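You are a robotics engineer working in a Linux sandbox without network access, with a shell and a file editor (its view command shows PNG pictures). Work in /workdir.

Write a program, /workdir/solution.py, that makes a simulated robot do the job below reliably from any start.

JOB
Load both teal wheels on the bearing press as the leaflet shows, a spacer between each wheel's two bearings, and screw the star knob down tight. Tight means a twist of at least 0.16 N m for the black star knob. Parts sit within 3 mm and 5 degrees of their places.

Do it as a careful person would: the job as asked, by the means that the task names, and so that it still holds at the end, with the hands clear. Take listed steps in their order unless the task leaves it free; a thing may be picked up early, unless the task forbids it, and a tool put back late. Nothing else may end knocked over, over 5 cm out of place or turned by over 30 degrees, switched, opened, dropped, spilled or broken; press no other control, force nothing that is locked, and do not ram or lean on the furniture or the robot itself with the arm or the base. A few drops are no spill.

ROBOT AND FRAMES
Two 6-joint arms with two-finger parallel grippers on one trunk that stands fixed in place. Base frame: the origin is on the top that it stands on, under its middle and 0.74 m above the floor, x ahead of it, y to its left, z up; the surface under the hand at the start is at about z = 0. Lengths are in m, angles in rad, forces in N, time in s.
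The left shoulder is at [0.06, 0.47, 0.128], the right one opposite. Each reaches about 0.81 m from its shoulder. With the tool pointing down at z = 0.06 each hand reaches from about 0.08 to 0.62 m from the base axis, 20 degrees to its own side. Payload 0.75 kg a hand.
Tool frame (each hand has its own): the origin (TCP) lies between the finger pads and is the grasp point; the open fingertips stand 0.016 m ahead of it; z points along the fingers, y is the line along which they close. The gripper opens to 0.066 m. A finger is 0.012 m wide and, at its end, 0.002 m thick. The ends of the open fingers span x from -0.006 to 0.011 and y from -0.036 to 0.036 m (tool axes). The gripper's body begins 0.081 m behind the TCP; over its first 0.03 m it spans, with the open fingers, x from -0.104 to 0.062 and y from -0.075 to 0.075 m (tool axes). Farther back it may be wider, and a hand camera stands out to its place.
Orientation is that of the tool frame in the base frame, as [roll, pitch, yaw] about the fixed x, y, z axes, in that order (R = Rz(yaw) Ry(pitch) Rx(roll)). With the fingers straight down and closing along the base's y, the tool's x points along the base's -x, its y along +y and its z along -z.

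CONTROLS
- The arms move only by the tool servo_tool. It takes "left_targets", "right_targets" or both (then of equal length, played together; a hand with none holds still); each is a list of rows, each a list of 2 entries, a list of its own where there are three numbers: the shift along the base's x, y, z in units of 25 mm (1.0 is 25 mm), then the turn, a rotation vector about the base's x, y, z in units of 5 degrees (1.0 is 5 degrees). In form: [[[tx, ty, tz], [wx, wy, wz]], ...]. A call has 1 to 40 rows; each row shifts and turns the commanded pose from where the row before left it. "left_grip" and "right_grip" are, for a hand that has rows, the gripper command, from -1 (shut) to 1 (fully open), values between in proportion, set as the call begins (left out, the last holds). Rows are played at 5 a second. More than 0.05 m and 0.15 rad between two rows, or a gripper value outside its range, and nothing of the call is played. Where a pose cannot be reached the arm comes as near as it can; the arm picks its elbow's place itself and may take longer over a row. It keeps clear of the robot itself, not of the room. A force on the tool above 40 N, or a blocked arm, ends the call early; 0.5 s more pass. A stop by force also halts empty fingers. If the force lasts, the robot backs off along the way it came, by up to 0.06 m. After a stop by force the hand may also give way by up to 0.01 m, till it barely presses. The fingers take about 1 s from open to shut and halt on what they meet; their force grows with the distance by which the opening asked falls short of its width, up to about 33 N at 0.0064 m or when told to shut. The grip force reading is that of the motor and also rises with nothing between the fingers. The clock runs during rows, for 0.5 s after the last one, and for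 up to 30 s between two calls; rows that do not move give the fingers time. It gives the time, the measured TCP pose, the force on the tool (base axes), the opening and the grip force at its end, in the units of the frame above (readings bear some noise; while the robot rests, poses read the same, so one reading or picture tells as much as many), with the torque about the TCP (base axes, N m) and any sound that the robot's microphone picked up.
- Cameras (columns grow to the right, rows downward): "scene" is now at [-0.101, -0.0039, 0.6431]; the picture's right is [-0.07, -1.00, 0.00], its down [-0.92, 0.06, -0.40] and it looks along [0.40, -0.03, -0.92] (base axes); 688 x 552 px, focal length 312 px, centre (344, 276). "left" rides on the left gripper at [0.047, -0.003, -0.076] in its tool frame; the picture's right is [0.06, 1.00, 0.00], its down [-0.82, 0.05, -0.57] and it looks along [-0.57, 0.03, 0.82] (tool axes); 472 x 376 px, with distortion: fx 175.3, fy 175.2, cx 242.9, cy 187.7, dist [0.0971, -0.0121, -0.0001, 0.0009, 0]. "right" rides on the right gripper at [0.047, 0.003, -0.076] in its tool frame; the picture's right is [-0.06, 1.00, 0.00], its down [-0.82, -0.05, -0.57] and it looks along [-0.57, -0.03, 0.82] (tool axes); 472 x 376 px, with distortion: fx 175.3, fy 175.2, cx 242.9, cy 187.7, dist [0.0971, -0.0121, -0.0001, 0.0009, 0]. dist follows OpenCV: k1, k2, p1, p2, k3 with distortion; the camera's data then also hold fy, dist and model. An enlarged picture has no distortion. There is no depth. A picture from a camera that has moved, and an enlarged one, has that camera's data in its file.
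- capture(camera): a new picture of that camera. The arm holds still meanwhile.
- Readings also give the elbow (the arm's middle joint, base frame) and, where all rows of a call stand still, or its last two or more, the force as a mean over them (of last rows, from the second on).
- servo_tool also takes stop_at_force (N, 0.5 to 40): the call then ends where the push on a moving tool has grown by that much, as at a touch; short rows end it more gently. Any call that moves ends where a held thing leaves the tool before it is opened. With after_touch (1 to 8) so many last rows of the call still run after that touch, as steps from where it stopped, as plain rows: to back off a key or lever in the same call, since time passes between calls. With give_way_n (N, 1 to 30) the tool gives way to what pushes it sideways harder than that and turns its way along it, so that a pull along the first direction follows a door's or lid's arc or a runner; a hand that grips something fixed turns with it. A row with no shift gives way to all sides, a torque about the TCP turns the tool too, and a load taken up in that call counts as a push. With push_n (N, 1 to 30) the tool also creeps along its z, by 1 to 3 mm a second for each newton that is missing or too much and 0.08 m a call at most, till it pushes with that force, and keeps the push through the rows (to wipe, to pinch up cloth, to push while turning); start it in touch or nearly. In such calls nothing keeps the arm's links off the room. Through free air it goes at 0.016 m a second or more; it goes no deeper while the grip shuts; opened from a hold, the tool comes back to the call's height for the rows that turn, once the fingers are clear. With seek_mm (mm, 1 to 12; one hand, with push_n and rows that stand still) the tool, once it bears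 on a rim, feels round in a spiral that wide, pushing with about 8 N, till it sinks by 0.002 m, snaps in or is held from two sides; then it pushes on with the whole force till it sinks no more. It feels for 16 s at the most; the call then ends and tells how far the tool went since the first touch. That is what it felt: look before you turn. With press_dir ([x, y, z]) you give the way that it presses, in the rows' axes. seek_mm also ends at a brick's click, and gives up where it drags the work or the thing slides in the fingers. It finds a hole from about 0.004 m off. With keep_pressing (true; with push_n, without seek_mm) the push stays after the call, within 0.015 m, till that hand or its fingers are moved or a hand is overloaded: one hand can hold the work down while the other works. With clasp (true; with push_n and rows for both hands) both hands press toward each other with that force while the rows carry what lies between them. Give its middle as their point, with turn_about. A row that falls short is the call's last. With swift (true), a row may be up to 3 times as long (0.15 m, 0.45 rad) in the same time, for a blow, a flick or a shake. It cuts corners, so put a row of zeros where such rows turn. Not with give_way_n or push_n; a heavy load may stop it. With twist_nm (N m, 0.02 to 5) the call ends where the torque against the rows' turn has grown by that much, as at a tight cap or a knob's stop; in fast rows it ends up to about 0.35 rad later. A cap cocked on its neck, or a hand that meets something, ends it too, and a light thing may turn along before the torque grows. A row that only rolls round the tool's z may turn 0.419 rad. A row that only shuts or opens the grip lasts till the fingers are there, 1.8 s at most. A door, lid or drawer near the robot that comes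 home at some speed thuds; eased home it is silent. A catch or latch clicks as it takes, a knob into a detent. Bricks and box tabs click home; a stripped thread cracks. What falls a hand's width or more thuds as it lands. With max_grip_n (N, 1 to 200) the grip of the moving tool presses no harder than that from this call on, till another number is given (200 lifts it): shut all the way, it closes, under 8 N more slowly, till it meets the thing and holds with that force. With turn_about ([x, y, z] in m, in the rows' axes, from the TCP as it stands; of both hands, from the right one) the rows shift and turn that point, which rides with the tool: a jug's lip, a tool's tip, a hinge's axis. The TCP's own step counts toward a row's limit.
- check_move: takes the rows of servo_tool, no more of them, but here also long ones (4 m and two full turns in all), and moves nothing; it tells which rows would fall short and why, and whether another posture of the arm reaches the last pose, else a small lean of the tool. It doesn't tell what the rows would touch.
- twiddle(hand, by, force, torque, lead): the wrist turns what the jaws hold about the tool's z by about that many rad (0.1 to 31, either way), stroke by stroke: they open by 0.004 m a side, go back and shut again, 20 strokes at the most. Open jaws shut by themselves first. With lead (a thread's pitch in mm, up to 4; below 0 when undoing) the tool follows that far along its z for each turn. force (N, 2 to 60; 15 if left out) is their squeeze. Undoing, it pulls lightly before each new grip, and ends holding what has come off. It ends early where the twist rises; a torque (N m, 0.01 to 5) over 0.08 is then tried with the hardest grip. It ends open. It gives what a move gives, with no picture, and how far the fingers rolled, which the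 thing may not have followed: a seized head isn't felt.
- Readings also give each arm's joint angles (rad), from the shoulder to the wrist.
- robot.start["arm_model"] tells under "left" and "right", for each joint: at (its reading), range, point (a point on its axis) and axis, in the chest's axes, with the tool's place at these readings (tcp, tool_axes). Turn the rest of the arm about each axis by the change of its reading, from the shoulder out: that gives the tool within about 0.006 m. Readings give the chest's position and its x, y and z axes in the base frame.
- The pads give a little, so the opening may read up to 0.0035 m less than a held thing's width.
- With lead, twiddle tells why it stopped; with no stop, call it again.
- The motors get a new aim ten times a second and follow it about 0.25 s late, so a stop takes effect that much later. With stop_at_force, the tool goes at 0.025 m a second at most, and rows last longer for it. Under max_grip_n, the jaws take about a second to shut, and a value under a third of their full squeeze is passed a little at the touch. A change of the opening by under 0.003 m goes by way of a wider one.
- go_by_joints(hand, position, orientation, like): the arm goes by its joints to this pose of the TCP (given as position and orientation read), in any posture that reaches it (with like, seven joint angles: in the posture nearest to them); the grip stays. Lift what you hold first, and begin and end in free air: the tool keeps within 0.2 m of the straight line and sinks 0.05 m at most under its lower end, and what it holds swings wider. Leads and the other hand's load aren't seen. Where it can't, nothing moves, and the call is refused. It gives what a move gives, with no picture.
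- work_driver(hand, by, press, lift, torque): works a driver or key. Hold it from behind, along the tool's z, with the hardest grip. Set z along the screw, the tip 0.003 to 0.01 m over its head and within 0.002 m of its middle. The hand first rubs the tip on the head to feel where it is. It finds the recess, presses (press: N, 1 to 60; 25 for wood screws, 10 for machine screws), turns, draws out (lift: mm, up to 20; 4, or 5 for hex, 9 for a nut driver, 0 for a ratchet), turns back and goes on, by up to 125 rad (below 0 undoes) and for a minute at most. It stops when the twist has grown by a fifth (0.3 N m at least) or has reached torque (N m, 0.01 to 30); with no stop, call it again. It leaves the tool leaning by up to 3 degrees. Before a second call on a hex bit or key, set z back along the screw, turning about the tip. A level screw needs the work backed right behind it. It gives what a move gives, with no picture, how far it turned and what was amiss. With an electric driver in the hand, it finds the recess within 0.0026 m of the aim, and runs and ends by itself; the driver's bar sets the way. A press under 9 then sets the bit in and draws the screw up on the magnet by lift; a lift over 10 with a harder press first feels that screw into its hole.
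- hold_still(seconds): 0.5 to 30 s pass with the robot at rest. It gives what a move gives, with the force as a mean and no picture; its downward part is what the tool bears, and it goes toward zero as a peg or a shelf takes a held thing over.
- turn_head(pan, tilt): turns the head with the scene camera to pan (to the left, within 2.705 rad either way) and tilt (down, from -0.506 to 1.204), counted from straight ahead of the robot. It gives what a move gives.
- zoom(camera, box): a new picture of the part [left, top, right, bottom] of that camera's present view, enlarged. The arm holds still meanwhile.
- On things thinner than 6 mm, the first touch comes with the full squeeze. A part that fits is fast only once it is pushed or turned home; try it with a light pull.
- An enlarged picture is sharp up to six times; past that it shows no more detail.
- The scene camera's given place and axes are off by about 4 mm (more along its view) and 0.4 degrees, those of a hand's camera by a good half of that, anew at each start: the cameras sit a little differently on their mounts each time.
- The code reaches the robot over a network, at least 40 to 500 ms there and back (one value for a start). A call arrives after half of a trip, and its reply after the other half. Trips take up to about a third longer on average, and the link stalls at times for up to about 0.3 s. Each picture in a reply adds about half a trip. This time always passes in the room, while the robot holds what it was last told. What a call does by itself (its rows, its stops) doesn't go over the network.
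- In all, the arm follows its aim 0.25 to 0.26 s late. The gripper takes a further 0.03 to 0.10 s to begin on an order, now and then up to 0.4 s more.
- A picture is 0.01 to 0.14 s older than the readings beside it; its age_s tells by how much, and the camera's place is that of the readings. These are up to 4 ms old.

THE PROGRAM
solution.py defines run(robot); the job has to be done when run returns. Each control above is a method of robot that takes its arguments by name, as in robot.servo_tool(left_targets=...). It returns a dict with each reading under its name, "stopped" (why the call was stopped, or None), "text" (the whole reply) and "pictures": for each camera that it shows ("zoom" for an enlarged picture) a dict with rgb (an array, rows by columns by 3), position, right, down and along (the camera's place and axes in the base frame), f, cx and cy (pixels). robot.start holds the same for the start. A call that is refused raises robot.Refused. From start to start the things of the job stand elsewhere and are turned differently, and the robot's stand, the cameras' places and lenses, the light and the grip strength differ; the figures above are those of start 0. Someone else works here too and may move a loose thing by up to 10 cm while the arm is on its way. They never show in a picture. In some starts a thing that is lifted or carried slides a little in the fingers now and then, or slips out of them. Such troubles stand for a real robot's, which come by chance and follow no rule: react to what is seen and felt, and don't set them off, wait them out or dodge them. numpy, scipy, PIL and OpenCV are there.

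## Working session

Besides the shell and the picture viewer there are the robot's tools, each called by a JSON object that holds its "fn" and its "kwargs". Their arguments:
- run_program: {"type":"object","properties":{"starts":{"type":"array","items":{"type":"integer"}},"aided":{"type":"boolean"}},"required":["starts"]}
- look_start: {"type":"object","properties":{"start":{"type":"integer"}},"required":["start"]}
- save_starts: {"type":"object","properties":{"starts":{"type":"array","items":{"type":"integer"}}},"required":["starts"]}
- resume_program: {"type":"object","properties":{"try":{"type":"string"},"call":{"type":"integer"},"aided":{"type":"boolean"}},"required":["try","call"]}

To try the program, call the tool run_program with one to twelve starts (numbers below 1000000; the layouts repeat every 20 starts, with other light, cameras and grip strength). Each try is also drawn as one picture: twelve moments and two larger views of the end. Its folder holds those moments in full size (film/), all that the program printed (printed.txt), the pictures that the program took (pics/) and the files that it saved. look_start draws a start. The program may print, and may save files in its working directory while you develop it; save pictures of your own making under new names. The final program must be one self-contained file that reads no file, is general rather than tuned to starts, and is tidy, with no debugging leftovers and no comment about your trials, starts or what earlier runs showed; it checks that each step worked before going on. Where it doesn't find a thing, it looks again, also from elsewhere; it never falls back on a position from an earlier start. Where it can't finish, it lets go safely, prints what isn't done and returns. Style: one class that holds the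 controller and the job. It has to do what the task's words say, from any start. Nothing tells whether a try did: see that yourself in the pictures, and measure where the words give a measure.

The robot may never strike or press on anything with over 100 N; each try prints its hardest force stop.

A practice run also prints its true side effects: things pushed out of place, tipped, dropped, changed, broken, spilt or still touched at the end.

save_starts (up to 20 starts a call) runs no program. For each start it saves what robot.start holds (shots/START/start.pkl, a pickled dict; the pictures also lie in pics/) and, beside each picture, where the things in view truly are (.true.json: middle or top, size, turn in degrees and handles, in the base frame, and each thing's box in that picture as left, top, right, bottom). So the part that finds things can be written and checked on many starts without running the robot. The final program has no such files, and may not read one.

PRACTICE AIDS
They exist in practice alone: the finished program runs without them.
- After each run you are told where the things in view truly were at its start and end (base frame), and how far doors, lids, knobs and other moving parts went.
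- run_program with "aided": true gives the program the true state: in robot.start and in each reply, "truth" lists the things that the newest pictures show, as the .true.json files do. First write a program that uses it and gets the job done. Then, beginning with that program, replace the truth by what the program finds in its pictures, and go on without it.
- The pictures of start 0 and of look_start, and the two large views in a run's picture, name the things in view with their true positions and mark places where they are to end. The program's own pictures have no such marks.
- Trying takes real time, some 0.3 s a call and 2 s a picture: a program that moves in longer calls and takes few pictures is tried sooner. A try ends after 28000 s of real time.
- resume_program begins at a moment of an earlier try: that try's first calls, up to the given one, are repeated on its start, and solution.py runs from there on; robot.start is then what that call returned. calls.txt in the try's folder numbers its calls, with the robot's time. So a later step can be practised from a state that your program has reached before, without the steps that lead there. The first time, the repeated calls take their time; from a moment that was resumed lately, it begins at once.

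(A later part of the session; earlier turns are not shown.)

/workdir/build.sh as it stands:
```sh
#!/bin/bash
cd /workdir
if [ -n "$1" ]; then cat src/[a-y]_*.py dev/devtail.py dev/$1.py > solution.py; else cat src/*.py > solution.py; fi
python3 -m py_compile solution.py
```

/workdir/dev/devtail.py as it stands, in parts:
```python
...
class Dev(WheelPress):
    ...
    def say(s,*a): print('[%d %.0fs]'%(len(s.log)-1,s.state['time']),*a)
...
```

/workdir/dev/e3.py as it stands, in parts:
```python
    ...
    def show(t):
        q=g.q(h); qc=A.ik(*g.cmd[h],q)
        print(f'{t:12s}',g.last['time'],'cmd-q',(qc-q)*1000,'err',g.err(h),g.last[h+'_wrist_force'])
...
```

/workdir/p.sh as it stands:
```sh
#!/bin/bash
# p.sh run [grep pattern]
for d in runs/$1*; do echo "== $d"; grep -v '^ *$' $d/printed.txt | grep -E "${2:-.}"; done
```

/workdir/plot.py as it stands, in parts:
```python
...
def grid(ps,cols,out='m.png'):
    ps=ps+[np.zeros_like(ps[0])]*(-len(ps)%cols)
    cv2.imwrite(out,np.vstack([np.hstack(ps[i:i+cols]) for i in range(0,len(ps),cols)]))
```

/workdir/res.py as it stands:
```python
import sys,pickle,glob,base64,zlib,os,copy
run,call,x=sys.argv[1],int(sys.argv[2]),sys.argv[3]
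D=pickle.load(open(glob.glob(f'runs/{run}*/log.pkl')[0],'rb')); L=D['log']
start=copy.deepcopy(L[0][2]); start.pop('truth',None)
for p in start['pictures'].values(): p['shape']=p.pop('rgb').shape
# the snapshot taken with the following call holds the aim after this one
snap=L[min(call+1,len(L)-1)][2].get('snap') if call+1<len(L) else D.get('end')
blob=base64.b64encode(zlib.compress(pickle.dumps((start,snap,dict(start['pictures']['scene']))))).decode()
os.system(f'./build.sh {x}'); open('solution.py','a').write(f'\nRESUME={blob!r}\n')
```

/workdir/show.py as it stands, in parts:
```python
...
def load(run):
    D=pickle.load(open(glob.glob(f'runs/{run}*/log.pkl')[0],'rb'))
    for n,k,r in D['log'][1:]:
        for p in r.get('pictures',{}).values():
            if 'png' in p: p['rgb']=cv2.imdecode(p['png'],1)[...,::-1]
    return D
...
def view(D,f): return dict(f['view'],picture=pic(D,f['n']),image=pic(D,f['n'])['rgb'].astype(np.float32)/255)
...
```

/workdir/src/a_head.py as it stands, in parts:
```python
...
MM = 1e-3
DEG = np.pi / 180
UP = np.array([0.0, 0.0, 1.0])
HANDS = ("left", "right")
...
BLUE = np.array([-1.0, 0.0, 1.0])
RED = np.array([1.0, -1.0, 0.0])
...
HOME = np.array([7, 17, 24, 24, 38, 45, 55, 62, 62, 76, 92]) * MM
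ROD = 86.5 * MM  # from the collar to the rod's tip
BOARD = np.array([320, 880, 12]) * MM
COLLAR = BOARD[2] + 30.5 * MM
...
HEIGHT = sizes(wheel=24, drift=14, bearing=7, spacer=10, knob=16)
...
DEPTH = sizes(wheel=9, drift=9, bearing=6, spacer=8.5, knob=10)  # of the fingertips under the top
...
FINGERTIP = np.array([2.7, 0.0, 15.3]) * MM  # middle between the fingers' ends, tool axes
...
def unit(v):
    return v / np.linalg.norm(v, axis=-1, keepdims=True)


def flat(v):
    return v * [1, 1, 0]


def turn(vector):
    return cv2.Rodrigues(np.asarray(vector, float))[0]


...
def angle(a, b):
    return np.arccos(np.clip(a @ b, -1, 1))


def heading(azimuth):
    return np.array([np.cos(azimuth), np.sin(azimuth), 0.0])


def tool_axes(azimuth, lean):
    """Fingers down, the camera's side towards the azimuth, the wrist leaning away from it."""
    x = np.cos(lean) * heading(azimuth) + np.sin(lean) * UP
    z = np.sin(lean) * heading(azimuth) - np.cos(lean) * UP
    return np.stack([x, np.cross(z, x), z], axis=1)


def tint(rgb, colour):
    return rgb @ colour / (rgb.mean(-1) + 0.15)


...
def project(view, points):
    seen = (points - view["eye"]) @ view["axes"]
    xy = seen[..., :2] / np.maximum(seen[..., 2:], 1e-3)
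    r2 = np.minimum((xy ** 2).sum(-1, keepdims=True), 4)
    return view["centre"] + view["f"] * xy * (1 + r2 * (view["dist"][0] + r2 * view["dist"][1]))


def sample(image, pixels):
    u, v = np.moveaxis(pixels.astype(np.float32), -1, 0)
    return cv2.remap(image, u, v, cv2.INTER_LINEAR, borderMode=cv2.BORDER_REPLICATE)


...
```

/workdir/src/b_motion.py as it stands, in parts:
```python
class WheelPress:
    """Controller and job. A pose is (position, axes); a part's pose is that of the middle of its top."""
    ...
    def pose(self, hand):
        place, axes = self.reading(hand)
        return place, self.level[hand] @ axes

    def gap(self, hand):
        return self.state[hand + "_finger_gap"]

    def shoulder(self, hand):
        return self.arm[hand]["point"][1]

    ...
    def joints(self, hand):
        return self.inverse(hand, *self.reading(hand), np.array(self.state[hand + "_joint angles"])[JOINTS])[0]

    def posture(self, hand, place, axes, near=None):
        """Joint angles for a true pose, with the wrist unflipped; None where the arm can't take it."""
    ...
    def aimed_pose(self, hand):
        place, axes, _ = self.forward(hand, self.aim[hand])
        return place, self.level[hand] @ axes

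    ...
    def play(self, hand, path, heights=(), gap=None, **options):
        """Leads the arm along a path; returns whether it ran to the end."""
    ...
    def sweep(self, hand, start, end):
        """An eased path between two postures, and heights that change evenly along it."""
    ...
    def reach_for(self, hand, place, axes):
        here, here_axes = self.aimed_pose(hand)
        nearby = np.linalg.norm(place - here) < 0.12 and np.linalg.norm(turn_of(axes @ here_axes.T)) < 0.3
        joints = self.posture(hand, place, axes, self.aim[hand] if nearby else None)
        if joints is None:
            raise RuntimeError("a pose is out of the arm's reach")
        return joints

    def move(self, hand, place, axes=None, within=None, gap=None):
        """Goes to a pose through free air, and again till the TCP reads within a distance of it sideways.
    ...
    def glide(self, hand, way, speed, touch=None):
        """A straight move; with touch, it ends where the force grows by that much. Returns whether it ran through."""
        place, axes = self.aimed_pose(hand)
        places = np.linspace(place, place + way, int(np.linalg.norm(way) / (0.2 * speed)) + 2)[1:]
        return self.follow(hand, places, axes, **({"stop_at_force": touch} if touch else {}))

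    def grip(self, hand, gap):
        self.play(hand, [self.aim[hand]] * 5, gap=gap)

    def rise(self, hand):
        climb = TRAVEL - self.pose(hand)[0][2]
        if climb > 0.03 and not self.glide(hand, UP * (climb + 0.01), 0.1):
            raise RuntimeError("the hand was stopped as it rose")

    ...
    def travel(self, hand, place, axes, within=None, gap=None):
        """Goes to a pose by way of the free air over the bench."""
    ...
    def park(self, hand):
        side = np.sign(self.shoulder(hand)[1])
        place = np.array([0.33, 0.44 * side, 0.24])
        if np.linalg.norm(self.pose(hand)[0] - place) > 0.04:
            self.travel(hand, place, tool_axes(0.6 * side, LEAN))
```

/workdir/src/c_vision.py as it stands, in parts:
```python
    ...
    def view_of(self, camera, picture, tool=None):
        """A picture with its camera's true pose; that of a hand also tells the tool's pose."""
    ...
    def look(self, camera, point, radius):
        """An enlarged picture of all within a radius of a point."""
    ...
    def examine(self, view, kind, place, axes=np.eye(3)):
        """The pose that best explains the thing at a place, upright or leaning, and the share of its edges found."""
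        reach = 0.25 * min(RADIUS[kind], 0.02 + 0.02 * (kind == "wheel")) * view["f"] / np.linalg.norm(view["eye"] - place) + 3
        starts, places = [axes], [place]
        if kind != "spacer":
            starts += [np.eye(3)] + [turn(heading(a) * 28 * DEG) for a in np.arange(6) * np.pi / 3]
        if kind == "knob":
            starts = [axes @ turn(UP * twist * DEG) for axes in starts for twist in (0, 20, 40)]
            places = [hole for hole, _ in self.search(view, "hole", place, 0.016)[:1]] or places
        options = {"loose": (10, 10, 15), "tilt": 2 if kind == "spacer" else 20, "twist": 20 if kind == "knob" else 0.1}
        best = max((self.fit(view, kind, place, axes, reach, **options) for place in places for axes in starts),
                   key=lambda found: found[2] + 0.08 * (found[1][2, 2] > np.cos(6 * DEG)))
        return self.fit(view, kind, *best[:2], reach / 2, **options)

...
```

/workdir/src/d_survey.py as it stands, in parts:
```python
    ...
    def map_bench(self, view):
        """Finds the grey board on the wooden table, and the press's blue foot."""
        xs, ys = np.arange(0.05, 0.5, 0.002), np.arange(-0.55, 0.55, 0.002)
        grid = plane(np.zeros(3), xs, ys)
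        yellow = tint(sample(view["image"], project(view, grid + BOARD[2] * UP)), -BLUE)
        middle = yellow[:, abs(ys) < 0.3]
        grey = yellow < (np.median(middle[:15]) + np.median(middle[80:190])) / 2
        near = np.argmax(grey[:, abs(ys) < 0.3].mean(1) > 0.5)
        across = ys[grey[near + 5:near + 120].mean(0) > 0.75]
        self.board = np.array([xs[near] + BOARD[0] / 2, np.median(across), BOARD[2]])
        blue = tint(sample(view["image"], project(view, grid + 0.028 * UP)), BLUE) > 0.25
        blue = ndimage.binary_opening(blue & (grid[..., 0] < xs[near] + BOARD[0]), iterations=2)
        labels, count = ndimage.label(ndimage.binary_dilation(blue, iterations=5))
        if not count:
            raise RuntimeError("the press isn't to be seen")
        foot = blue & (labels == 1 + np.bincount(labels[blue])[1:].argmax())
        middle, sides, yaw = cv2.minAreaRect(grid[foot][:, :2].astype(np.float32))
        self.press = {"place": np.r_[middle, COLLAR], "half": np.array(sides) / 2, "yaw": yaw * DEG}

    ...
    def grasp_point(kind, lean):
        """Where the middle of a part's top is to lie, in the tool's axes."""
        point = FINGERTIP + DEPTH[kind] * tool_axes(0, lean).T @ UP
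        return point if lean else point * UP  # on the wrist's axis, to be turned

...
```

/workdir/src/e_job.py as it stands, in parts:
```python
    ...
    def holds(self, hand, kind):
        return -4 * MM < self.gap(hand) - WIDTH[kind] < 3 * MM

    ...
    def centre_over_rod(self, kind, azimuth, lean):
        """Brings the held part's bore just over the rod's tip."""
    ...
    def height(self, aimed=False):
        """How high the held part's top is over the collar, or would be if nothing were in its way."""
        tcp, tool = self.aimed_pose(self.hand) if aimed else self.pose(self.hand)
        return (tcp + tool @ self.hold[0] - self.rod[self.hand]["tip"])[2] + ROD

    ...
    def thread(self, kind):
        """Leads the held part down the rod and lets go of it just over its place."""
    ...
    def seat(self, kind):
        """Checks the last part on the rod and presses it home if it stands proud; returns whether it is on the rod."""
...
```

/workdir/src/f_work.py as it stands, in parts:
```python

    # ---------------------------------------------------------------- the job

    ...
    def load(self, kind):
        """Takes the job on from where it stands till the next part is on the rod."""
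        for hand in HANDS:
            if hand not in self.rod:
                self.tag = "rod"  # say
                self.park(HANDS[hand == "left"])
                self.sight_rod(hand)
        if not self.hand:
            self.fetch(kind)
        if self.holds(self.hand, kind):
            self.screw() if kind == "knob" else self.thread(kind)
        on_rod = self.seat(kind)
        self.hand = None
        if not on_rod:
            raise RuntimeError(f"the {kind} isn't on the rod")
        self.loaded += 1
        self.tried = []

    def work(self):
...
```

```bash
cd /workdir && ./p.sh 027 | cut -c1-330
```

```text
== runs/027_start0
[8 682s] --- knob right [ 290.43 -348.69   32.  ] tilt [-1.68 -0.15]
[12 695s]   examine knob [ 279.94 -338.18   36.21] tilt [-5.49 -0.93] 0.69
[16 701s]   down [-0.5   0.28  1.43] az 270
[19 705s] held [ 0.15 -0.08  0.31] [ 1.68 -0.56] 33.8
[25 717s]   tip [ 2.7 -0.4] 0.37
[35 732s] ready [ 0.06 -0.2   5.57] [248.61 -16.62 132.18]
[38 754s] (0, 0) from [-0.61 -0.79] pressed 2.5 at [0.89 1.71] seek 3.4 at [1.19 1.61] 17s {"right joints allow a turn about the tool's z of": [5.76, -0.175], 'the right tool went since the first touch': [0.0003, 0.0002, -0.0009]} [-1.5, 3.6, 6.6]
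[40 755s]    up -9.0 [ 0.18 -0.22  4.64] [ 1.7  -0.92]
[46 784s] (1.5, 0) from [ 1.87 -1.39] pressed 2.3 at [0.97 1.91] seek 3.7 at [0.97 1.91] 17s {"right joints allow a turn about the tool's z of": [5.76, -0.175], 'the right tool went since the first touch': [0.0, 0.0001, -0.0009]} [-2.2, -1.3, 10.2]
[48 786s]    up -4.8 [ 0.32 -0.14  3.6 ] [ 2.12 -0.15]
  [52] STOP servo_tool stopped in row 5 (right hand): it sank and bears again, or is held fro
[52 806s] (-1.5, 0) from [-1.28 -0.35] pressed -0.9 at [-1.28  0.45] seek 2.6 at [1.22 1.85] 14s {"right joints allow a turn about the tool's z of": [5.76, -0.175], 'the right tool went since the first touch': [0.0025, 0.0014, -0.0036], 'stopped in row 5 (right hand)': 'it sank and bears again, o [1.4, 3.5, 2.4]
[54 808s]    up -12.1 [ 0.31 -0.09  3.6 ] [ 2.48 -0.32]
[60 836s] (0, 1.5) from [-0.25  1.01] pressed 2.7 at [1.75 1.71] seek 3.4 at [1.65 1.41] 17s {"right joints allow a turn about the tool's z of": [5.76, -0.175], 'the right tool went since the first touch': [0.0, -0.0003, -0.0009]} [3.4, 7.3, 8.3]
[62 838s]    up -8.0 [ 0.42 -0.27  2.53] [ 3.17 -1.03]
  [66] STOP servo_tool stopped in row 5 (right hand): it sank and bears again, or is held fro
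[66 854s] (0, -1.5) from [-0.1  -1.89] pressed -0.8 at [ 0.2  -0.79] seek 2.8 at [1.6  1.81] 10s {"right joints allow a turn about the tool's z of": [5.76, -0.175], 'the right tool went since the first touch': [0.0014, 0.0024, -0.0039], 'stopped in row 5 (right hand)': 'it sank and bears again, o [3.7, 8.3, 7.0]
[68 856s]    up -11.9 [ 0.29 -0.1   2.11] [ 1.88 -0.28]
[72 879s] (3, 0) from [ 2.83 -0.9 ] pressed 2.7 at [1.63 1.7 ] seek 3.4 at [1.73 1.4 ] 17s {"right joints allow a turn about the tool's z of": [5.76, -0.175], 'the right tool went since the first touch': [0.0, 0.0, -0.0008]} [-0.8, -0.8, 12.1]
[74 881s]    up -3.5 [ 0.42 -0.2   1.12] [ 1.7 -0.3]
[78 905s] (-3, 0) from [-3.65 -0.64] pressed -1.0 at [-3.85  0.36] seek -1.0 at [ 1.95 -2.54] 17s {"right joints allow a turn about the tool's z of": [5.76, -0.175], 'the right tool went since the first touch': [0.0056, -0.003, 0.0001]} [0.1, -2.9, 4.3]
[80 906s]    up -15.3 [ 0.25 -0.08  1.45] [ 2.05 -0.75]
[85 933s] (0, 3) from [0.11 2.55] pressed 2.7 at [1.51 1.75] seek 3.6 at [1.51 1.65] 17s {"right joints allow a turn about the tool's z of": [5.76, -0.175], 'the right tool went since the first touch': [-0.0001, -0.0001, -0.0009]} [6.4, 12.3, 9.7]
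[87 934s]    up -8.6 [ 0.2  -0.16  0.68] [0.82 0.08]
[91 958s] (0, -3) from [-0.78 -3.82] pressed -0.3 at [-0.98 -3.32] seek -0.5 at [ 3.32 -6.82] 17s {"right joints allow a turn about the tool's z of": [5.76, -0.175], 'the right tool went since the first touch': [0.0041, -0.0036, 0.0001]} [-0.9, -8.4, 9.6]
[93 960s]    up -9.8 [ 0.18 -0.12  0.78] [ 0.92 -0.06]
```

```bash
cd /workdir && python3 - <<'E'
def sub(f,a,b):
    s=open(f).read(); assert s.count(a)==1,(f,a); open(f,'w').write(s.replace(a,b))
sub('src/d_survey.py','''        blue = tint(sample(view["image"], project(view, grid + 0.028 * UP)), BLUE) > 0.25
        blue = ndimage.binary_opening(blue & (grid[..., 0] < xs[near] + BOARD[0]), iterations=2)
        labels, count = ndimage.label(ndimage.binary_dilation(blue, iterations=5))
        if not count:
''','''        top = sample(view["image"], project(view, grid + 0.028 * UP))
        cold = (tint(top, BLUE) > 0.25) & (grid[..., 0] < xs[near] + BOARD[0])  # the foot, and the wheels on it
        blue = ndimage.binary_opening(cold & (tint(top, BLUE + RED) > 0.12), iterations=2)
        labels, _ = ndimage.label(ndimage.binary_dilation(ndimage.binary_opening(cold, iterations=2), iterations=5))
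        if not blue.any():
''')
E
cat > t19.py <<'E'
exec(open('/workdir/show.py').read().split('if __name__')[0])
np.set_printoptions(precision=1,suppress=True,linewidth=200)
g=WheelPress.__new__(WheelPress)
for run in sys.argv[1:]:
    D=load(run); out=[]
    for i,(nm,k,r) in enumerate(D['log']):
        if nm=='capture' and k['camera']=='scene':
            g.map_bench(g.view_of('scene',r['pictures']['scene'])); out.append('%s%s%.0f'%(g.press['place'][:2]*1000,(g.press['half']*2000).astype(int),g.press['yaw']/DEG))
    print(run,*out[:4],out[-1])
E
python3 t19.py 025_start0 025_start103 025_start104 025_start106 026 015_start10{1,2,5,7,8,9} 015_start110
cat > dev/x10.py <<'E'
def extra(r): return {k:v for k,v in r.items() if k not in('snap','aim','tag','text','pictures','stopped','time') and not k.startswith(('left_','right_','chest','head'))}
def screw(g):
    h=g.hand; rod=g.rod[h]; g.tag='knob'; out=rod['tip']-g.shoulder(h); az=np.arctan2(out[1],out[0])-.5
    g.centre_over_rod('knob',az,0); g.say('ready',g.hold[0]*1000,rod['tip']*1000,g.aim[h])
    touching=ROD+HEIGHT['knob']
    g.glide(h,(touching-.006-g.height(aimed=True))*UP,.012); p=g.pose(h)[0]; g.say('pressed %.1f'%((touching-g.height())*1000))
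    r=g.call('servo_tool',**{h+'_targets':[[[0,0,0],[0,0,0]]]*5},push_n=6,seek_mm=4); g.aim[h]=g.joints(h)
    g.say('seek',(g.pose(h)[0]-p)*1000,'%.1f'%((touching-g.height())*1000))
    def st(t): g.say(t,'%.1f'%((touching-g.height())*1000),g.pose(h)[0]*1000,'roll %.3f'%g.joints(h)[5],g.state[h+'_wrist_force'],g.state[h+'_torque'],'%.1f'%(g.gap(h)*1000),g.state.get('sound') or '')
    place,axes=g.pose(h); roll=g.aim[h][5]
    for k in range(14):
        if k:
            g.grip(h,.048)
            g.play(h,*g.sweep(h,g.aim[h],np.r_[g.aim[h][:5],roll]))
            if k in(1,5): g.look(h,rod['tip'],.03)
            g.grip(h,0)
        end=g.posture(h,place-(k+1)*1.04*MM*UP-3*MM*UP,axes,np.r_[g.aim[h][:5],roll]); end[5]+=300*DEG
        ran=g.play(h,*g.sweep(h,g.aim[h],end),twist_nm=.1); st('stroke %d'%k)
        if not ran: break
    for i in range(3):
        g.call('hold_still',seconds=.5); st('hold')
    for i in range(8):
        g.play(h,[g.aim[h]+np.r_[0,0,0,0,0,.015*j] for j in(1,2,2,2)]); st('more')
    g.grip(h,.05); g.rise(h)
    for h in HANDS: g.park(h)
    raise StopIteration
Dev.screw=screw
def experiment(g): g.loaded=8; g.work()
E
python3 res.py 025_start0 373 x10
```

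```text
025_start0 [254.1 -21.2][114 151]1 [253. -22.][148 114]90 [254. -22.][148 112]90 [254. -22.][148 112]90 [254. -22.][148 112]90
025_start103 [250. -22.][111 147]0 [249. -21.][145 109]90 [249. -21.][145 109]90 [249. -21.][145 109]90 [249. -21.][145 109]90
025_start104 [245. -31.][145 110]90 [245. -31.][145 110]90 [245. -30.][143 110]90 [245. -30.][143 110]90 [245. -30.][143 110]90
025_start106 [237.9  -6.8][152 115]89 [238.  -7.][150 115]90 [238.  -7.][150 115]90 [238.  -7.][150 115]90 [238.  -7.][150 115]90
026 [253. -22.][148 114]90 [253. -22.][148 114]90
015_start101 [232.2 -12.1][113 149]11 [232.2 -12.1][113 149]11
015_start102 [318.3  41.1][151 110]49 [318.3  41.1][151 110]49
015_start105 [251. -22.][148 113]90 [251. -22.][148 113]90
015_start107 [292.  -3.][107 149]63 [292.  -3.][107 149]63
015_start108 [239.   5.][113 149]0 [239.   5.][113 149]0
015_start109 [266.6   4.9][112 149]22 [266.6   4.9][112 149]22
015_start110 [297.   24.9][112 147]1 [297.   24.9][112 147]1
```

{"fn": "resume_program", "kwargs": {"try": "025_start0", "call": 373}}

```text
start 0: the program ran to its end; ended at 1152 s after 169 calls; force stops 0; side effects: none; picture: runs/028_start0/film.png
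truly, at the start (base frame, m): bearing press middle [0.251, -0.02, 0.071], turned -90.0 degrees; blue sealed bearing middle [0.206, 0.11, 0.026], turned -90.0 degrees; bearing spacer middle [0.206, 0.23, 0.027], turned -90.0 degrees; teal stunt wheel middle [0.331, 0.19, 0.042], turned -90.0 degrees; blue sealed bearing middle [0.206, 0.17, 0.026], turned -90.0 degrees; red press drift middle [0.179, 0.271, 0.019], turned -61.0 degrees; blue sealed bearing middle [0.206, -0.15, 0.026], turned -90.0 degrees; bearing spacer middle [0.206, -0.27, 0.027], turned -90.0 degrees; teal stunt wheel middle [0.331, -0.23, 0.042], turned -90.0 degrees; blue sealed bearing middle [0.206, -0.21, 0.026], turned -90.0 degrees; red press drift middle [0.108, -0.29, 0.007], turned 45.0 degrees; black star knob middle [0.281, -0.34, 0.026], turned -90.0 degrees; wheel press kit board middle [0.311, -0.02, 0.018], turned -90.0 degrees; wheel press leaflet middle [0.582, -0.056, 0.133], turned -91.0 degrees; threadlock dropper middle [0.326, -0.56, 0.039], turned 90.0 degrees; purple stunt peg middle [0.416, -0.56, 0.025], turned 90.0 degrees
truly, at the end (base frame, m): bearing press middle [0.251, -0.022, 0.071], turned -90.0 degrees; blue sealed bearing middle [0.251, -0.022, 0.1], turned -42.0 degrees; bearing spacer middle [0.251, -0.022, 0.092], turned -161.0 degrees; teal stunt wheel middle [0.25, -0.022, 0.092], turned 138.0 degrees; red press drift middle [0.251, -0.022, 0.111], turned 50.0 degrees; teal stunt wheel middle [0.251, -0.022, 0.054], turned 39.0 degrees; red press drift middle [0.251, -0.022, 0.073], turned 98.0 degrees; black star knob middle [0.251, -0.022, 0.127], turned 45.0 degrees; lube dropper middle [0.326, 0.51, 0.039], turned 90.0 degrees; threadlock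 dropper middle [0.326, -0.56, 0.039], turned 90.0 degrees; teal stunt peg middle [0.416, 0.51, 0.025], turned 90.0 degrees; paste pot middle [0.226, 0.515, 0.021], turned -100.0 degrees; purple stunt peg middle [0.416, -0.56, 0.025], turned 90.0 degrees; grease pot middle [0.226, -0.555, 0.023], turned -100.0 degrees; teal stunt peg middle [0.476, 0.52, 0.025], turned 90.0 degrees; purple stunt peg middle [0.476, -0.555, 0.025], turned 90.0 degrees
 0.8, 2.4] [-0.41, 0.02, 0.32] 34.1 
FAIL screw <- load <- work <- experiment <- run StopIteration
```

```bash
cd /workdir && ./p.sh 028 | cut -c1-200 | tail -48
```

```text
[23 717s]   down [ 0.04 -0.62  0.66] az 276
[26 721s] held [0.28 0.02 0.92] [ 0.13 -0.24] 20.7
[33 740s]   tip [ 1.1 -0.6] 0.68
[36 745s]   tip [-0.4 -0.1] 0.45 off part [  0.63  -0.72 -15.43]
[37 748s] entered 11.3 aim [-0.26  0.65]
[38 749s] release at 10.7 0
[43 757s]   tip [0.6 0.8] 0.62
[44 757s] on rod bearing [-0.19  0.33 -0.43] 0.80 ray -1.5
[44 757s] --- drift left [182.31 276.48  22.  ] tilt [-3.13 -1.91]
[50 773s]   examine drift [177.11 271.2   32.67] tilt [-0.62  2.04] 0.74
[56 781s]   down [-0.21  0.24  0.44] az 211
[59 785s] held [-1.65  0.35  0.38] [-0.8  -7.41] 28.4
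[65 802s]   tip [0.5 0.4] 0.62
[69 809s]   tip [-0.2 -0.3] 0.45 off part [  0.88  -0.33 -22.73]
[70 812s] entered 12.7 aim [-0.26  0.65]
[71 814s] release at 4.2 0
[76 821s]   tip [0.5 0.4] 0.77
[77 821s] on rod drift [-0.36  0.51 -0.24] 0.84 ray -1.8
[77 821s] --- knob right [ 290.43 -348.69   32.  ] tilt [-1.68 -0.14]
[82 832s]   examine knob [ 279.83 -338.27   36.37] tilt [-5.4  -0.54] 0.70
[86 838s]   down [-0.25  0.07  0.08] az 270
[89 843s] held [ 0.14 -0.15 -0.36] [1.8  0.02] 34.2
[96 857s]   tip [3.  0.4] 0.48
[100 864s] ready [ 0.12 -0.24  4.82] [248.91 -15.82 132.18] [ 1.18  0.46  1.13 -0.01  1.52 -2.64]
[101 867s] pressed 2.5
[102 884s] seek [-0.1 -0.2 -0.8] 3.3
[104 895s] stroke 0 5.8 [249.2 -15.3 147.2] roll 2.590 [-2.1, -1.1, 3.9] [0.35, -0.33, 0.07] 33.8 
[111 925s] stroke 1 14.7 [249.6 -18.4 138.3] roll 2.591 [-2.2, -1.3, -0.7] [0.24, -0.44, 0.04] 34.1 
[117 954s] stroke 2 15.6 [249.6 -19.  137.4] roll 2.597 [-0.7, 0.3, 1.3] [0.14, -0.58, 0.02] 33.8 
[123 982s] stroke 3 16.0 [249.7 -19.2 137. ] roll 2.596 [-3.5, -5.0, -0.2] [0.31, -0.48, 0.07] 33.6 
[129 1012s] stroke 4 16.3 [249.6 -19.4 136.7] roll 2.590 [-1.7, -0.8, -1.2] [0.23, -0.57, 0.07] 33.7 
[136 1039s] stroke 5 15.8 [249.7 -18.1 137.2] roll 2.596 [-4.1, -4.0, -0.5] [0.32, -0.5, 0.03] 34.1 
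[142 1067s] stroke 6 15.8 [249.4 -18.8 137.2] roll 2.595 [-3.8, -4.6, 0.5] [0.3, -0.46, 0.02] 33.8 
[148 1096s] stroke 7 17.9 [249.6 -19.3 135.1] roll 2.592 [-2.9, -1.9, 0.3] [0.23, -0.54, 0.05] 33.8 
  [153] STOP servo_tool stopped in row 37 (right hand): the torque grew by the amount asked; t
[153 1121s] stroke 8 16.1 [251.2 -18.  136.9] roll 1.461 [-2.0, -5.1, -0.3] [-0.09, 0.03, -0.21] 34.1 
[154 1122s] hold 16.1 [251.2 -18.  136.9] roll 1.460 [-2.4, -4.8, -0.5] [0.25, -0.03, -0.21] 34.1 
[155 1123s] hold 16.1 [251.2 -18.  136.9] roll 1.460 [-2.4, -5.0, 0.2] [0.21, -0.03, -0.21] 34.1 
[156 1124s] hold 16.1 [251.2 -18.  136.9] roll 1.460 [-3.7, -5.5, -0.4] [0.23, -0.08, -0.19] 34.1 
[157 1126s] more 16.1 [251.2 -18.  136.9] roll 1.460 [2.2, 4.3, 4.3] [-0.22, 0.11, -0.02] 34.1 
[158 1127s] more 16.1 [251.2 -18.  136.9] roll 1.464 [2.9, 5.9, 6.8] [-0.29, 0.22, 0.25] 34.1 
[159 1129s] more 16.1 [251.2 -18.  136.9] roll 1.494 [1.8, 2.4, 5.2] [0.02, 0.17, 0.25] 34.1 
[160 1130s] more 16.1 [251.1 -18.1 136.9] roll 1.523 [2.7, 3.4, 2.7] [0.05, 0.17, 0.25] 34.1 
[161 1132s] more 16.1 [251.1 -18.1 136.9] roll 1.550 [-0.1, -1.5, 0.2] [-0.09, -0.12, 0.25] 34.1 
[162 1133s] more 16.1 [251.1 -18.2 136.9] roll 1.576 [-0.4, -1.1, -0.4] [-0.22, -0.11, 0.32] 34.1 
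[163 1135s] more 16.1 [251.1 -18.2 136.9] roll 1.606 [1.5, 2.5, 1.7] [-0.12, 0.11, 0.27] 34.1 
[164 1136s] more 16.2 [251.  -18.3 136.8] roll 1.632 [0.8, 0.8, 2.4] [-0.41, 0.02, 0.32] 34.1 
FAIL screw <- load <- work <- experiment <- run StopIteration
```

```bash
cd /workdir && python3 - <<'E'
s=open('src/f_work.py').read()
s='''
    # ---------------------------------------------------------------- the knob

    def start_knob(self):
        """Sets the held knob on the cone of the rod's tip, with the wrist wound back."""
        hand, rod = self.hand, self.rod[self.hand]
        out = rod["tip"] - self.shoulder(hand)
        azimuth = np.arctan2(out[1], out[0]) - 0.5
        self.tag = "knob"  # say
        for ahead in (1, -1, 3, 1):
            rod["aim"] = ahead * MM * heading(azimuth) - 0.7 * MM * unit(flat(out))
            self.centre_over_rod("knob", azimuth, 0)
            self.glide(hand, (ROD + HEIGHT["knob"] - 0.006 - self.height(aimed=True)) * UP, 0.012)
            touched = self.pose(hand)[0]
            self.call("servo_tool", **{hand + "_targets": [[[0, 0, 0], [0, 0, 0]]] * 5}, push_n=6, seek_mm=4)
            self.aim[hand] = self.joints(hand)
            went = self.pose(hand)[0] - touched
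            self.say("seek", went * 1000, "sunk %.1f" % ((ROD + HEIGHT["knob"] - self.height()) * 1000), "found at", tool_axes(azimuth, 0).T @ (self.pose(hand)[0] + self.pose(hand)[1] @ self.hold[0] - rod["tip"]) * 1000)
            if self.holds(hand, "knob") and (went[2] < -2 * MM or np.linalg.norm(flat(went)) < 1.5 * MM):
                return
        raise RuntimeError("the knob didn't find the rod")

    def twist(self, hand):
        """The torque with which the hand turns clockwise, seen from above."""
        return self.state[hand + "_torque"][2]

    def wind(self, hand, by, **options):
        """Rolls the wrist clockwise while the hand sinks with the thread; returns whether it ran through."""
        place, axes = self.aimed_pose(hand)
        end = self.posture(hand, place - PITCH * by / (2 * np.pi) * UP, axes, self.aim[hand])
        return self.play(hand, *self.sweep(hand, self.aim[hand], end + [0, 0, 0, 0, 0, by]), **options)

    def screw(self):
        """Turns the knob on the rod, stroke by stroke, till it is tight."""
        hand = self.hand
        place, axes = self.pose(hand)
        first, turned, free = self.joints(hand)[5], 0.0, []
        for stroke in range(20):
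            if stroke:
                self.grip(hand, 0.058)
                joints = np.r_[self.aim[hand][:5], first + turned % LOBE]
                self.play(hand, *self.sweep(hand, self.aim[hand], joints))
                self.move(hand, place - PITCH * turned / (2 * np.pi) * UP, turn(-UP * (turned % LOBE)) @ axes, 1.5 * MM)
                self.grip(hand, 0)
            if not self.holds(hand, "knob"):
                raise RuntimeError("the knob isn't between the fingers")
            start = self.joints(hand)[5]
            if self.wind(hand, 4 * LOBE, twist_nm=1.5 * TIGHT):
                free.append(self.twist(hand))
            else:
                self.wind(hand, 0.1)
                self.say("stopped", self.twist(hand), "free", free, "turns %.2f" % ((turned + self.joints(hand)[5] - start) / 2 / np.pi))
                if self.twist(hand) - min(free, default=0) > 1.4 * TIGHT:
                    return
            turned += self.joints(hand)[5] - start
            self.say("stroke", stroke, "%.1f" % ((ROD + HEIGHT["knob"] - self.height()) * 1000), (self.pose(hand)[0] - place) * 1000, self.state[hand + "_wrist_force"], self.twist(hand), "%.1f" % (self.gap(hand) * 1000))
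        raise RuntimeError("the knob doesn't get tight")
'''+s
s=s.replace('''            self.screw() if kind == "knob" else self.thread(kind)
''','''            if kind == "knob":
                self.start_knob()
                self.screw()
            else:
                self.thread(kind)
''')
open('src/f_work.py','w').write(s)
s=open('src/a_head.py').read()
s=s.replace('BOARD = np.array','PITCH = 1.25 * MM\nLOBE = 60 * DEG  # from one of the knob\'s lobes to the next\nTIGHT = 0.16  # N m\nBOARD = np.array',1)
open('src/a_head.py','w').write(s)
E
cat > dev/x10.py <<'E'
def screw(g,f=WheelPress.screw):
    f(g); h=g.hand; g.look(h,g.rod[h]['tip'],.03)
    while g.aim[h][5]<2.9:
        g.wind(h,.1); g.say('more','roll %.3f'%g.joints(h)[5],g.twist(h),'%.1f'%(g.gap(h)*1000),[l for l in g.state['text'].splitlines() if 'ound' in l or 'crack' in l])
    g.grip(h,.05); g.rise(h)
    for h in HANDS: g.park(h)
    raise StopIteration
Dev.screw=screw
def experiment(g): g.loaded=8; g.work()
E
python3 res.py 025_start0 373 x10
```

```text
(no output)
```

{"fn": "resume_program", "kwargs": {"try": "025_start0", "call": 373}}

```text
start 0: the program ran to its end; ended at 1105 s after 158 calls; force stops 0; side effects: none; picture: runs/029_start0/film.png
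truly, at the start (base frame, m): bearing press middle [0.251, -0.02, 0.071], turned -90.0 degrees; blue sealed bearing middle [0.206, 0.11, 0.026], turned -90.0 degrees; bearing spacer middle [0.206, 0.23, 0.027], turned -90.0 degrees; teal stunt wheel middle [0.331, 0.19, 0.042], turned -90.0 degrees; blue sealed bearing middle [0.206, 0.17, 0.026], turned -90.0 degrees; red press drift middle [0.179, 0.271, 0.019], turned -61.0 degrees; blue sealed bearing middle [0.206, -0.15, 0.026], turned -90.0 degrees; bearing spacer middle [0.206, -0.27, 0.027], turned -90.0 degrees; teal stunt wheel middle [0.331, -0.23, 0.042], turned -90.0 degrees; blue sealed bearing middle [0.206, -0.21, 0.026], turned -90.0 degrees; red press drift middle [0.108, -0.29, 0.007], turned 45.0 degrees; black star knob middle [0.281, -0.34, 0.026], turned -90.0 degrees; wheel press kit board middle [0.311, -0.02, 0.018], turned -90.0 degrees; wheel press leaflet middle [0.582, -0.056, 0.133], turned -91.0 degrees; threadlock dropper middle [0.326, -0.56, 0.039], turned 90.0 degrees; purple stunt peg middle [0.416, -0.56, 0.025], turned 90.0 degrees
truly, at the end (base frame, m): bearing press middle [0.258, -0.028, 0.071], turned -99.0 degrees; blue sealed bearing middle [0.258, -0.028, 0.1], turned -51.0 degrees; bearing spacer middle [0.258, -0.028, 0.092], turned -170.0 degrees; teal stunt wheel middle [0.257, -0.028, 0.092], turned 130.0 degrees; red press drift middle [0.258, -0.028, 0.111], turned 42.0 degrees; teal stunt wheel middle [0.258, -0.028, 0.054], turned 31.0 degrees; red press drift middle [0.258, -0.028, 0.073], turned 90.0 degrees; black star knob middle [0.258, -0.028, 0.127], turned 30.0 degrees; lube dropper middle [0.326, 0.51, 0.039], turned 90.0 degrees; threadlock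 dropper middle [0.326, -0.56, 0.039], turned 90.0 degrees; teal stunt peg middle [0.416, 0.51, 0.025], turned 90.0 degrees; paste pot middle [0.226, 0.515, 0.021], turned -100.0 degrees; purple stunt peg middle [0.416, -0.56, 0.025], turned 90.0 degrees; grease pot middle [0.226, -0.555, 0.023], turned -100.0 degrees; teal stunt peg middle [0.476, 0.52, 0.025], turned 90.0 degrees; purple stunt peg middle [0.476, -0.555, 0.025], turned 90.0 degrees
 1086s] more roll 2.906 0.42 33.6 []
FAIL screw <- load <- work <- experiment <- run StopIteration
```

```bash
cd /workdir && ./p.sh 029 | cut -c1-200 | sed -n '/--- knob/,$p'
```

```text
[75 819s] --- knob right [ 290.43 -348.69   32.  ] tilt [-1.68 -0.15]
[80 830s]   examine knob [ 279.71 -338.13   36.28] tilt [-5.37 -0.5 ] 0.69
[84 837s]   down [-0.99  0.49  0.36] az 270
[87 841s] held [ 0.05 -0.12 -0.63] [ 1.88 -0.39] 34.0
[94 855s]   tip [2.8 0.5] 0.46
[101 884s] seek [ 0.  -0.5 -1.1] sunk 3.8 found at [  1.35   0.22 -12.17]
[102 892s] stroke 0 6.0 [-2.  -0.9 -2.2] [0.4, 4.3, 0.1] 0.07 34.0
[109 918s] stroke 1 6.7 [-1.1  1.4 -2.9] [3.1, 6.5, 6.3] 0.07 34.2
[115 943s] stroke 2 8.3 [-1.3  1.  -4.5] [0.8, 2.5, 4.5] 0.02 34.5
[120 965s] stroke 3 10.3 [-1.2  1.7 -6.5] [1.9, 5.0, 6.0] 0.04 35.3
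[125 988s] stroke 4 9.3 [-1.   0.7 -5.5] [0.5, 0.7, 1.7] 0.03 33.9
[130 1010s] stroke 5 9.0 [-1.2  1.  -5.2] [-0.8, -2.6, -0.3] 0.06 34.2
[135 1033s] stroke 6 9.7 [-1.6  0.8 -5.9] [0.3, 0.1, 1.8] 0.07 35.4
[140 1055s] stroke 7 12.1 [-1.2  1.3 -8.3] [2.5, 4.1, 2.5] 0.07 34.0
  [145] STOP servo_tool stopped in row 36 (right hand): the torque grew by the amount asked; t
[146 1080s] stopped 0.34 free [0.07, 0.07, 0.02, 0.04, 0.03, 0.06, 0.07, 0.07] turns 5.97
[148 1081s] more roll 2.468 0.67 34.0 []
[149 1082s] more roll 2.570 0.7 34.3 []
[150 1084s] more roll 2.676 0.69 34.7 []
[151 1085s] more roll 2.788 0.57 34.1 []
[152 1086s] more roll 2.906 0.42 33.6 []
FAIL screw <- load <- work <- experiment <- run StopIteration
```

```bash
cd /workdir && python3 - <<'E'
s=open('src/f_work.py').read()
j=s.index('    # ---------------------------------------------------------------- the job')
s='''
    # ---------------------------------------------------------------- the knob

    def wound_back(self, hand):
        """The azimuth at the rod from which the wrist has the most room to roll clockwise."""
        out = self.rod[hand]["tip"] - self.shoulder(hand)
        return np.arctan2(out[1], out[0]) - 0.5

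    def wind(self, hand, by, **options):
        """Rolls the wrist clockwise while the hand sinks with the thread; returns whether it ran through."""
        place, axes = self.aimed_pose(hand)
        end = self.posture(hand, place - PITCH * by / (2 * np.pi) * UP, axes, self.aim[hand])
        return self.play(hand, *self.sweep(hand, self.aim[hand], end + [0, 0, 0, 0, 0, by]), **options)

    def start_knob(self):
        """Sets the held knob on the cone of the rod's tip, turns it into the thread and lets go."""
        hand, rod = self.hand, self.rod[self.hand]
        azimuth = self.wound_back(hand)
        self.tag = "knob"  # say
        for ahead in (0.7, -1.3, 2.7, 0.7):
            rod["aim"] = ahead * MM * heading(azimuth) - 0.7 * MM * unit(flat(rod["tip"] - self.shoulder(hand)))
            self.centre_over_rod("knob", azimuth, 0)
            self.glide(hand, (ROD + HEIGHT["knob"] - 0.006 - self.height(aimed=True)) * UP, 0.012)
            touched = self.pose(hand)[0]
            self.call("servo_tool", **{hand + "_targets": [[[0, 0, 0], [0, 0, 0]]] * 5}, push_n=6, seek_mm=4)
            self.aim[hand] = self.joints(hand)
            went = self.pose(hand)[0] - touched
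            self.say("seek", went * 1000, "sunk %.1f" % ((ROD + HEIGHT["knob"] - self.height()) * 1000), "found at", tool_axes(azimuth, 0).T @ (self.pose(hand)[0] + self.pose(hand)[1] @ self.hold[0] - rod["tip"]) * 1000)
            if self.holds(hand, "knob") and (went[2] < -2 * MM or np.linalg.norm(flat(went)) < 1.5 * MM):
                break
        else:
            raise RuntimeError("the knob didn't find the rod")
        try:
            self.wind(hand, 5 * LOBE, twist_nm=TIGHT)
        finally:
            self.grip(hand, 0.066)

    def sight_knob(self):
        """The pose of the knob on the rod; None if it doesn't sit there."""
        hand, rod = self.hand, self.rod[self.hand]
        self.level[hand] = rod["level"]
        top, axes = rod["tip"] + 0.01 * UP, tool_axes(self.wound_back(hand), 0)
        self.rise(hand)
        self.play(hand, *self.sweep(hand, self.aim[hand], np.r_[self.aim[hand][:5], self.reach_for(hand, top, axes)[5]]))
        self.travel(hand, top + 0.04 * UP, axes, 2 * MM, gap=0.066)
        place, axes, share = self.examine(self.look(hand, top, 0.035), "knob", top)
        self.say("knob on rod", (place - rod["tip"]) * 1000, "%.2f" % share)
        if share < 0.4 or np.linalg.norm(place - top) > 0.015 or angle(axes[:, 2], UP) > 12 * DEG:
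            return None
        return place, axes

    def screw(self, top, axes):
        """Turns the knob at this pose, stroke by stroke, till it is tight."""
        hand = self.hand
        first = self.wound_back(hand)
        valley = np.arctan2(axes[1, 0], axes[0, 0])  # with the camera towards a lobe, the fingers lie in valleys
        place, free = top - (FINGERTIP[2] - DEPTH["knob"]) * -UP, []
        try:
            for _ in range(16):
                tool = tool_axes(first - (first - valley) % LOBE, 0)
                self.move(hand, np.r_[place[:2], self.pose(hand)[0][2]], tool, gap=0.066)
                self.move(hand, place, tool, 1.5 * MM)
                self.grip(hand, 0)
                if not self.holds(hand, "knob"):
                    raise RuntimeError("the knob isn't between the fingers")
                start = self.joints(hand)[5]
                if self.wind(hand, 4 * LOBE, twist_nm=TIGHT):
                    free.append(self.twist(hand))
                else:
                    while self.aim[hand][5] < 3.0 and self.wind(hand, 0.03):
                        self.say("  twist", self.twist(hand), "%.3f" % self.joints(hand)[5], "free", free)
                        if self.twist(hand) - np.median(free or 0) > 1.6 * TIGHT:
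                            return
                turned = self.joints(hand)[5] - start
                self.say("stroke", "%.2f" % turned, (self.pose(hand)[0] - place) * 1000, self.state[hand + "_wrist_force"], self.twist(hand), "%.1f" % (self.gap(hand) * 1000))
                place, valley = place - PITCH * turned / (2 * np.pi) * UP, valley - turned
                self.grip(hand, 0.066)
            raise RuntimeError("the knob doesn't get tight")
        finally:
            self.grip(hand, 0.066)

    def twist(self, hand):
        """The torque with which the hand turns clockwise, seen from above."""
        return self.state[hand + "_torque"][2]

    def fasten(self):
        """Screws the knob down tight and checks that it has come home; returns whether it is on the rod."""
        knob = self.sight_knob()
        if knob:
            self.screw(*knob)
            knob = self.sight_knob()
            if not knob or knob[0][2] - self.rod[self.hand]["tip"][2] > HOME[-1] - ROD + 5 * MM:
                raise RuntimeError("the knob is tight, but doesn't show at its place")
        return knob is not None

'''+s[j:]
a=s.index('            if kind == "knob":\n                self.start_knob()'); b=s.index('        self.hand = None\n        if not on_rod')
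s=s[:a]+'''            self.start_knob() if kind == "knob" else self.thread(kind)
        on_rod = self.fasten() if kind == "knob" else self.seat(kind)
'''+s[b:]
s=s.replace("top - (FINGERTIP[2] - DEPTH[\"knob\"]) * -UP","top + self.grasp_point(\"knob\", 0)")
s+='''        for hand in HANDS:
            self.park(hand)
'''
open('src/f_work.py','w').write(s)
E
cat > dev/x8.py <<'E'
def experiment(g):
    g.work(); g.say('END',g.loaded)
E
./build.sh x8
```

```text
(no output)
```

{"fn": "run_program", "kwargs": {"starts": [122,130,139,124,131,134,137,138,125,129]}}

```text
start 122: the simulator could not run this start; take another

start 130: the simulator could not run this start; take another

start 139: the simulator could not run this start; take another

start 124: the simulator could not run this start; take another

start 131: the simulator could not run this start; take another

start 134: the simulator could not run this start; take another

start 137: the simulator could not run this start; take another

start 138: the simulator could not run this start; take another

start 125: the simulator could not run this start; take another

start 129: the simulator could not run this start; take another
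```

```bash
cd /workdir && python3 -c "import solution; print(solution.run)" && ls runs | tail -4 && df -h . /tmp | cat && du -sh runs && free -m && wc solution.py
```

```text
<function run at 0x7f1e84db0ae0>
030_start134
030_start137
030_start138
030_start139
Filesystem      Size  Used Avail Use% Mounted on
/dev/vda        252G  2.8G   79G   4% /
/dev/vda        252G  2.8G   79G   4% /
1.4G	runs
               total        used        free      shared  buff/cache   available
Mem:            3987         385        3550          13         274        3601
Swap:              0           0           0
 1199  8225 66127 solution.py
```

```bash
cd /workdir && ls -la runs/030_start122 runs/030_start134 runs/030_start139; ls runs/030_start122/pics | wc -l; ./p.sh 030_start122 | tail -5 | cut -c1-200; tail -3 runs/030_start122/calls.txt | cut -c1-200
```

```text
runs/030_start122:
total 88
drwxr-xr-x  4 agent agent  4096 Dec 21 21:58 .
drwxr-xr-x 63 agent agent  4096 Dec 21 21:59 ..
drwxr-xr-x  2 agent agent  4096 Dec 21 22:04 .link
drwxr-xr-x  2 agent agent  4096 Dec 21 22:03 pics
-rw-r--r--  1 agent agent  1679 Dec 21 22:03 printed.txt
-rw-r--r--  1 agent agent 66127 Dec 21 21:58 solution.py

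runs/030_start134:
total 88
drwxr-xr-x  4 agent agent  4096 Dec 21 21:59 .
drwxr-xr-x 63 agent agent  4096 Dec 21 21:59 ..
drwxr-xr-x  2 agent agent  4096 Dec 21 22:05 .link
drwxr-xr-x  2 agent agent  4096 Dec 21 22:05 pics
-rw-r--r--  1 agent agent  1306 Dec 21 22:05 printed.txt
-rw-r--r--  1 agent agent 66127 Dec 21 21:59 solution.py

runs/030_start139:
total 88
drwxr-xr-x  4 agent agent  4096 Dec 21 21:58 .
drwxr-xr-x 63 agent agent  4096 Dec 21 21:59 ..
drwxr-xr-x  2 agent agent  4096 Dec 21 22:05 .link
drwxr-xr-x  2 agent agent  4096 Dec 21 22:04 pics
-rw-r--r--  1 agent agent  1624 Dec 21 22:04 printed.txt
-rw-r--r--  1 agent agent 66127 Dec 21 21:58 solution.py
72
[85 163s] on rod spacer [-1.43  1.01  5.81] 0.65 ray -0.8
[85 163s] --- wheel left [372. 234.  52.] tilt [0. 0.]
[89 171s]   examine wheel [380.49 245.45  53.38] tilt [0.38 0.28] 0.99
[97 183s]   down [ 0.15 -0.1   2.29] az 92
[100 187s] held [-0.72  0.09  1.22] [-1.08 -0.18] 30.8tail: cannot open 'runs/030_start122/calls.txt' for reading: No such file or directory
```

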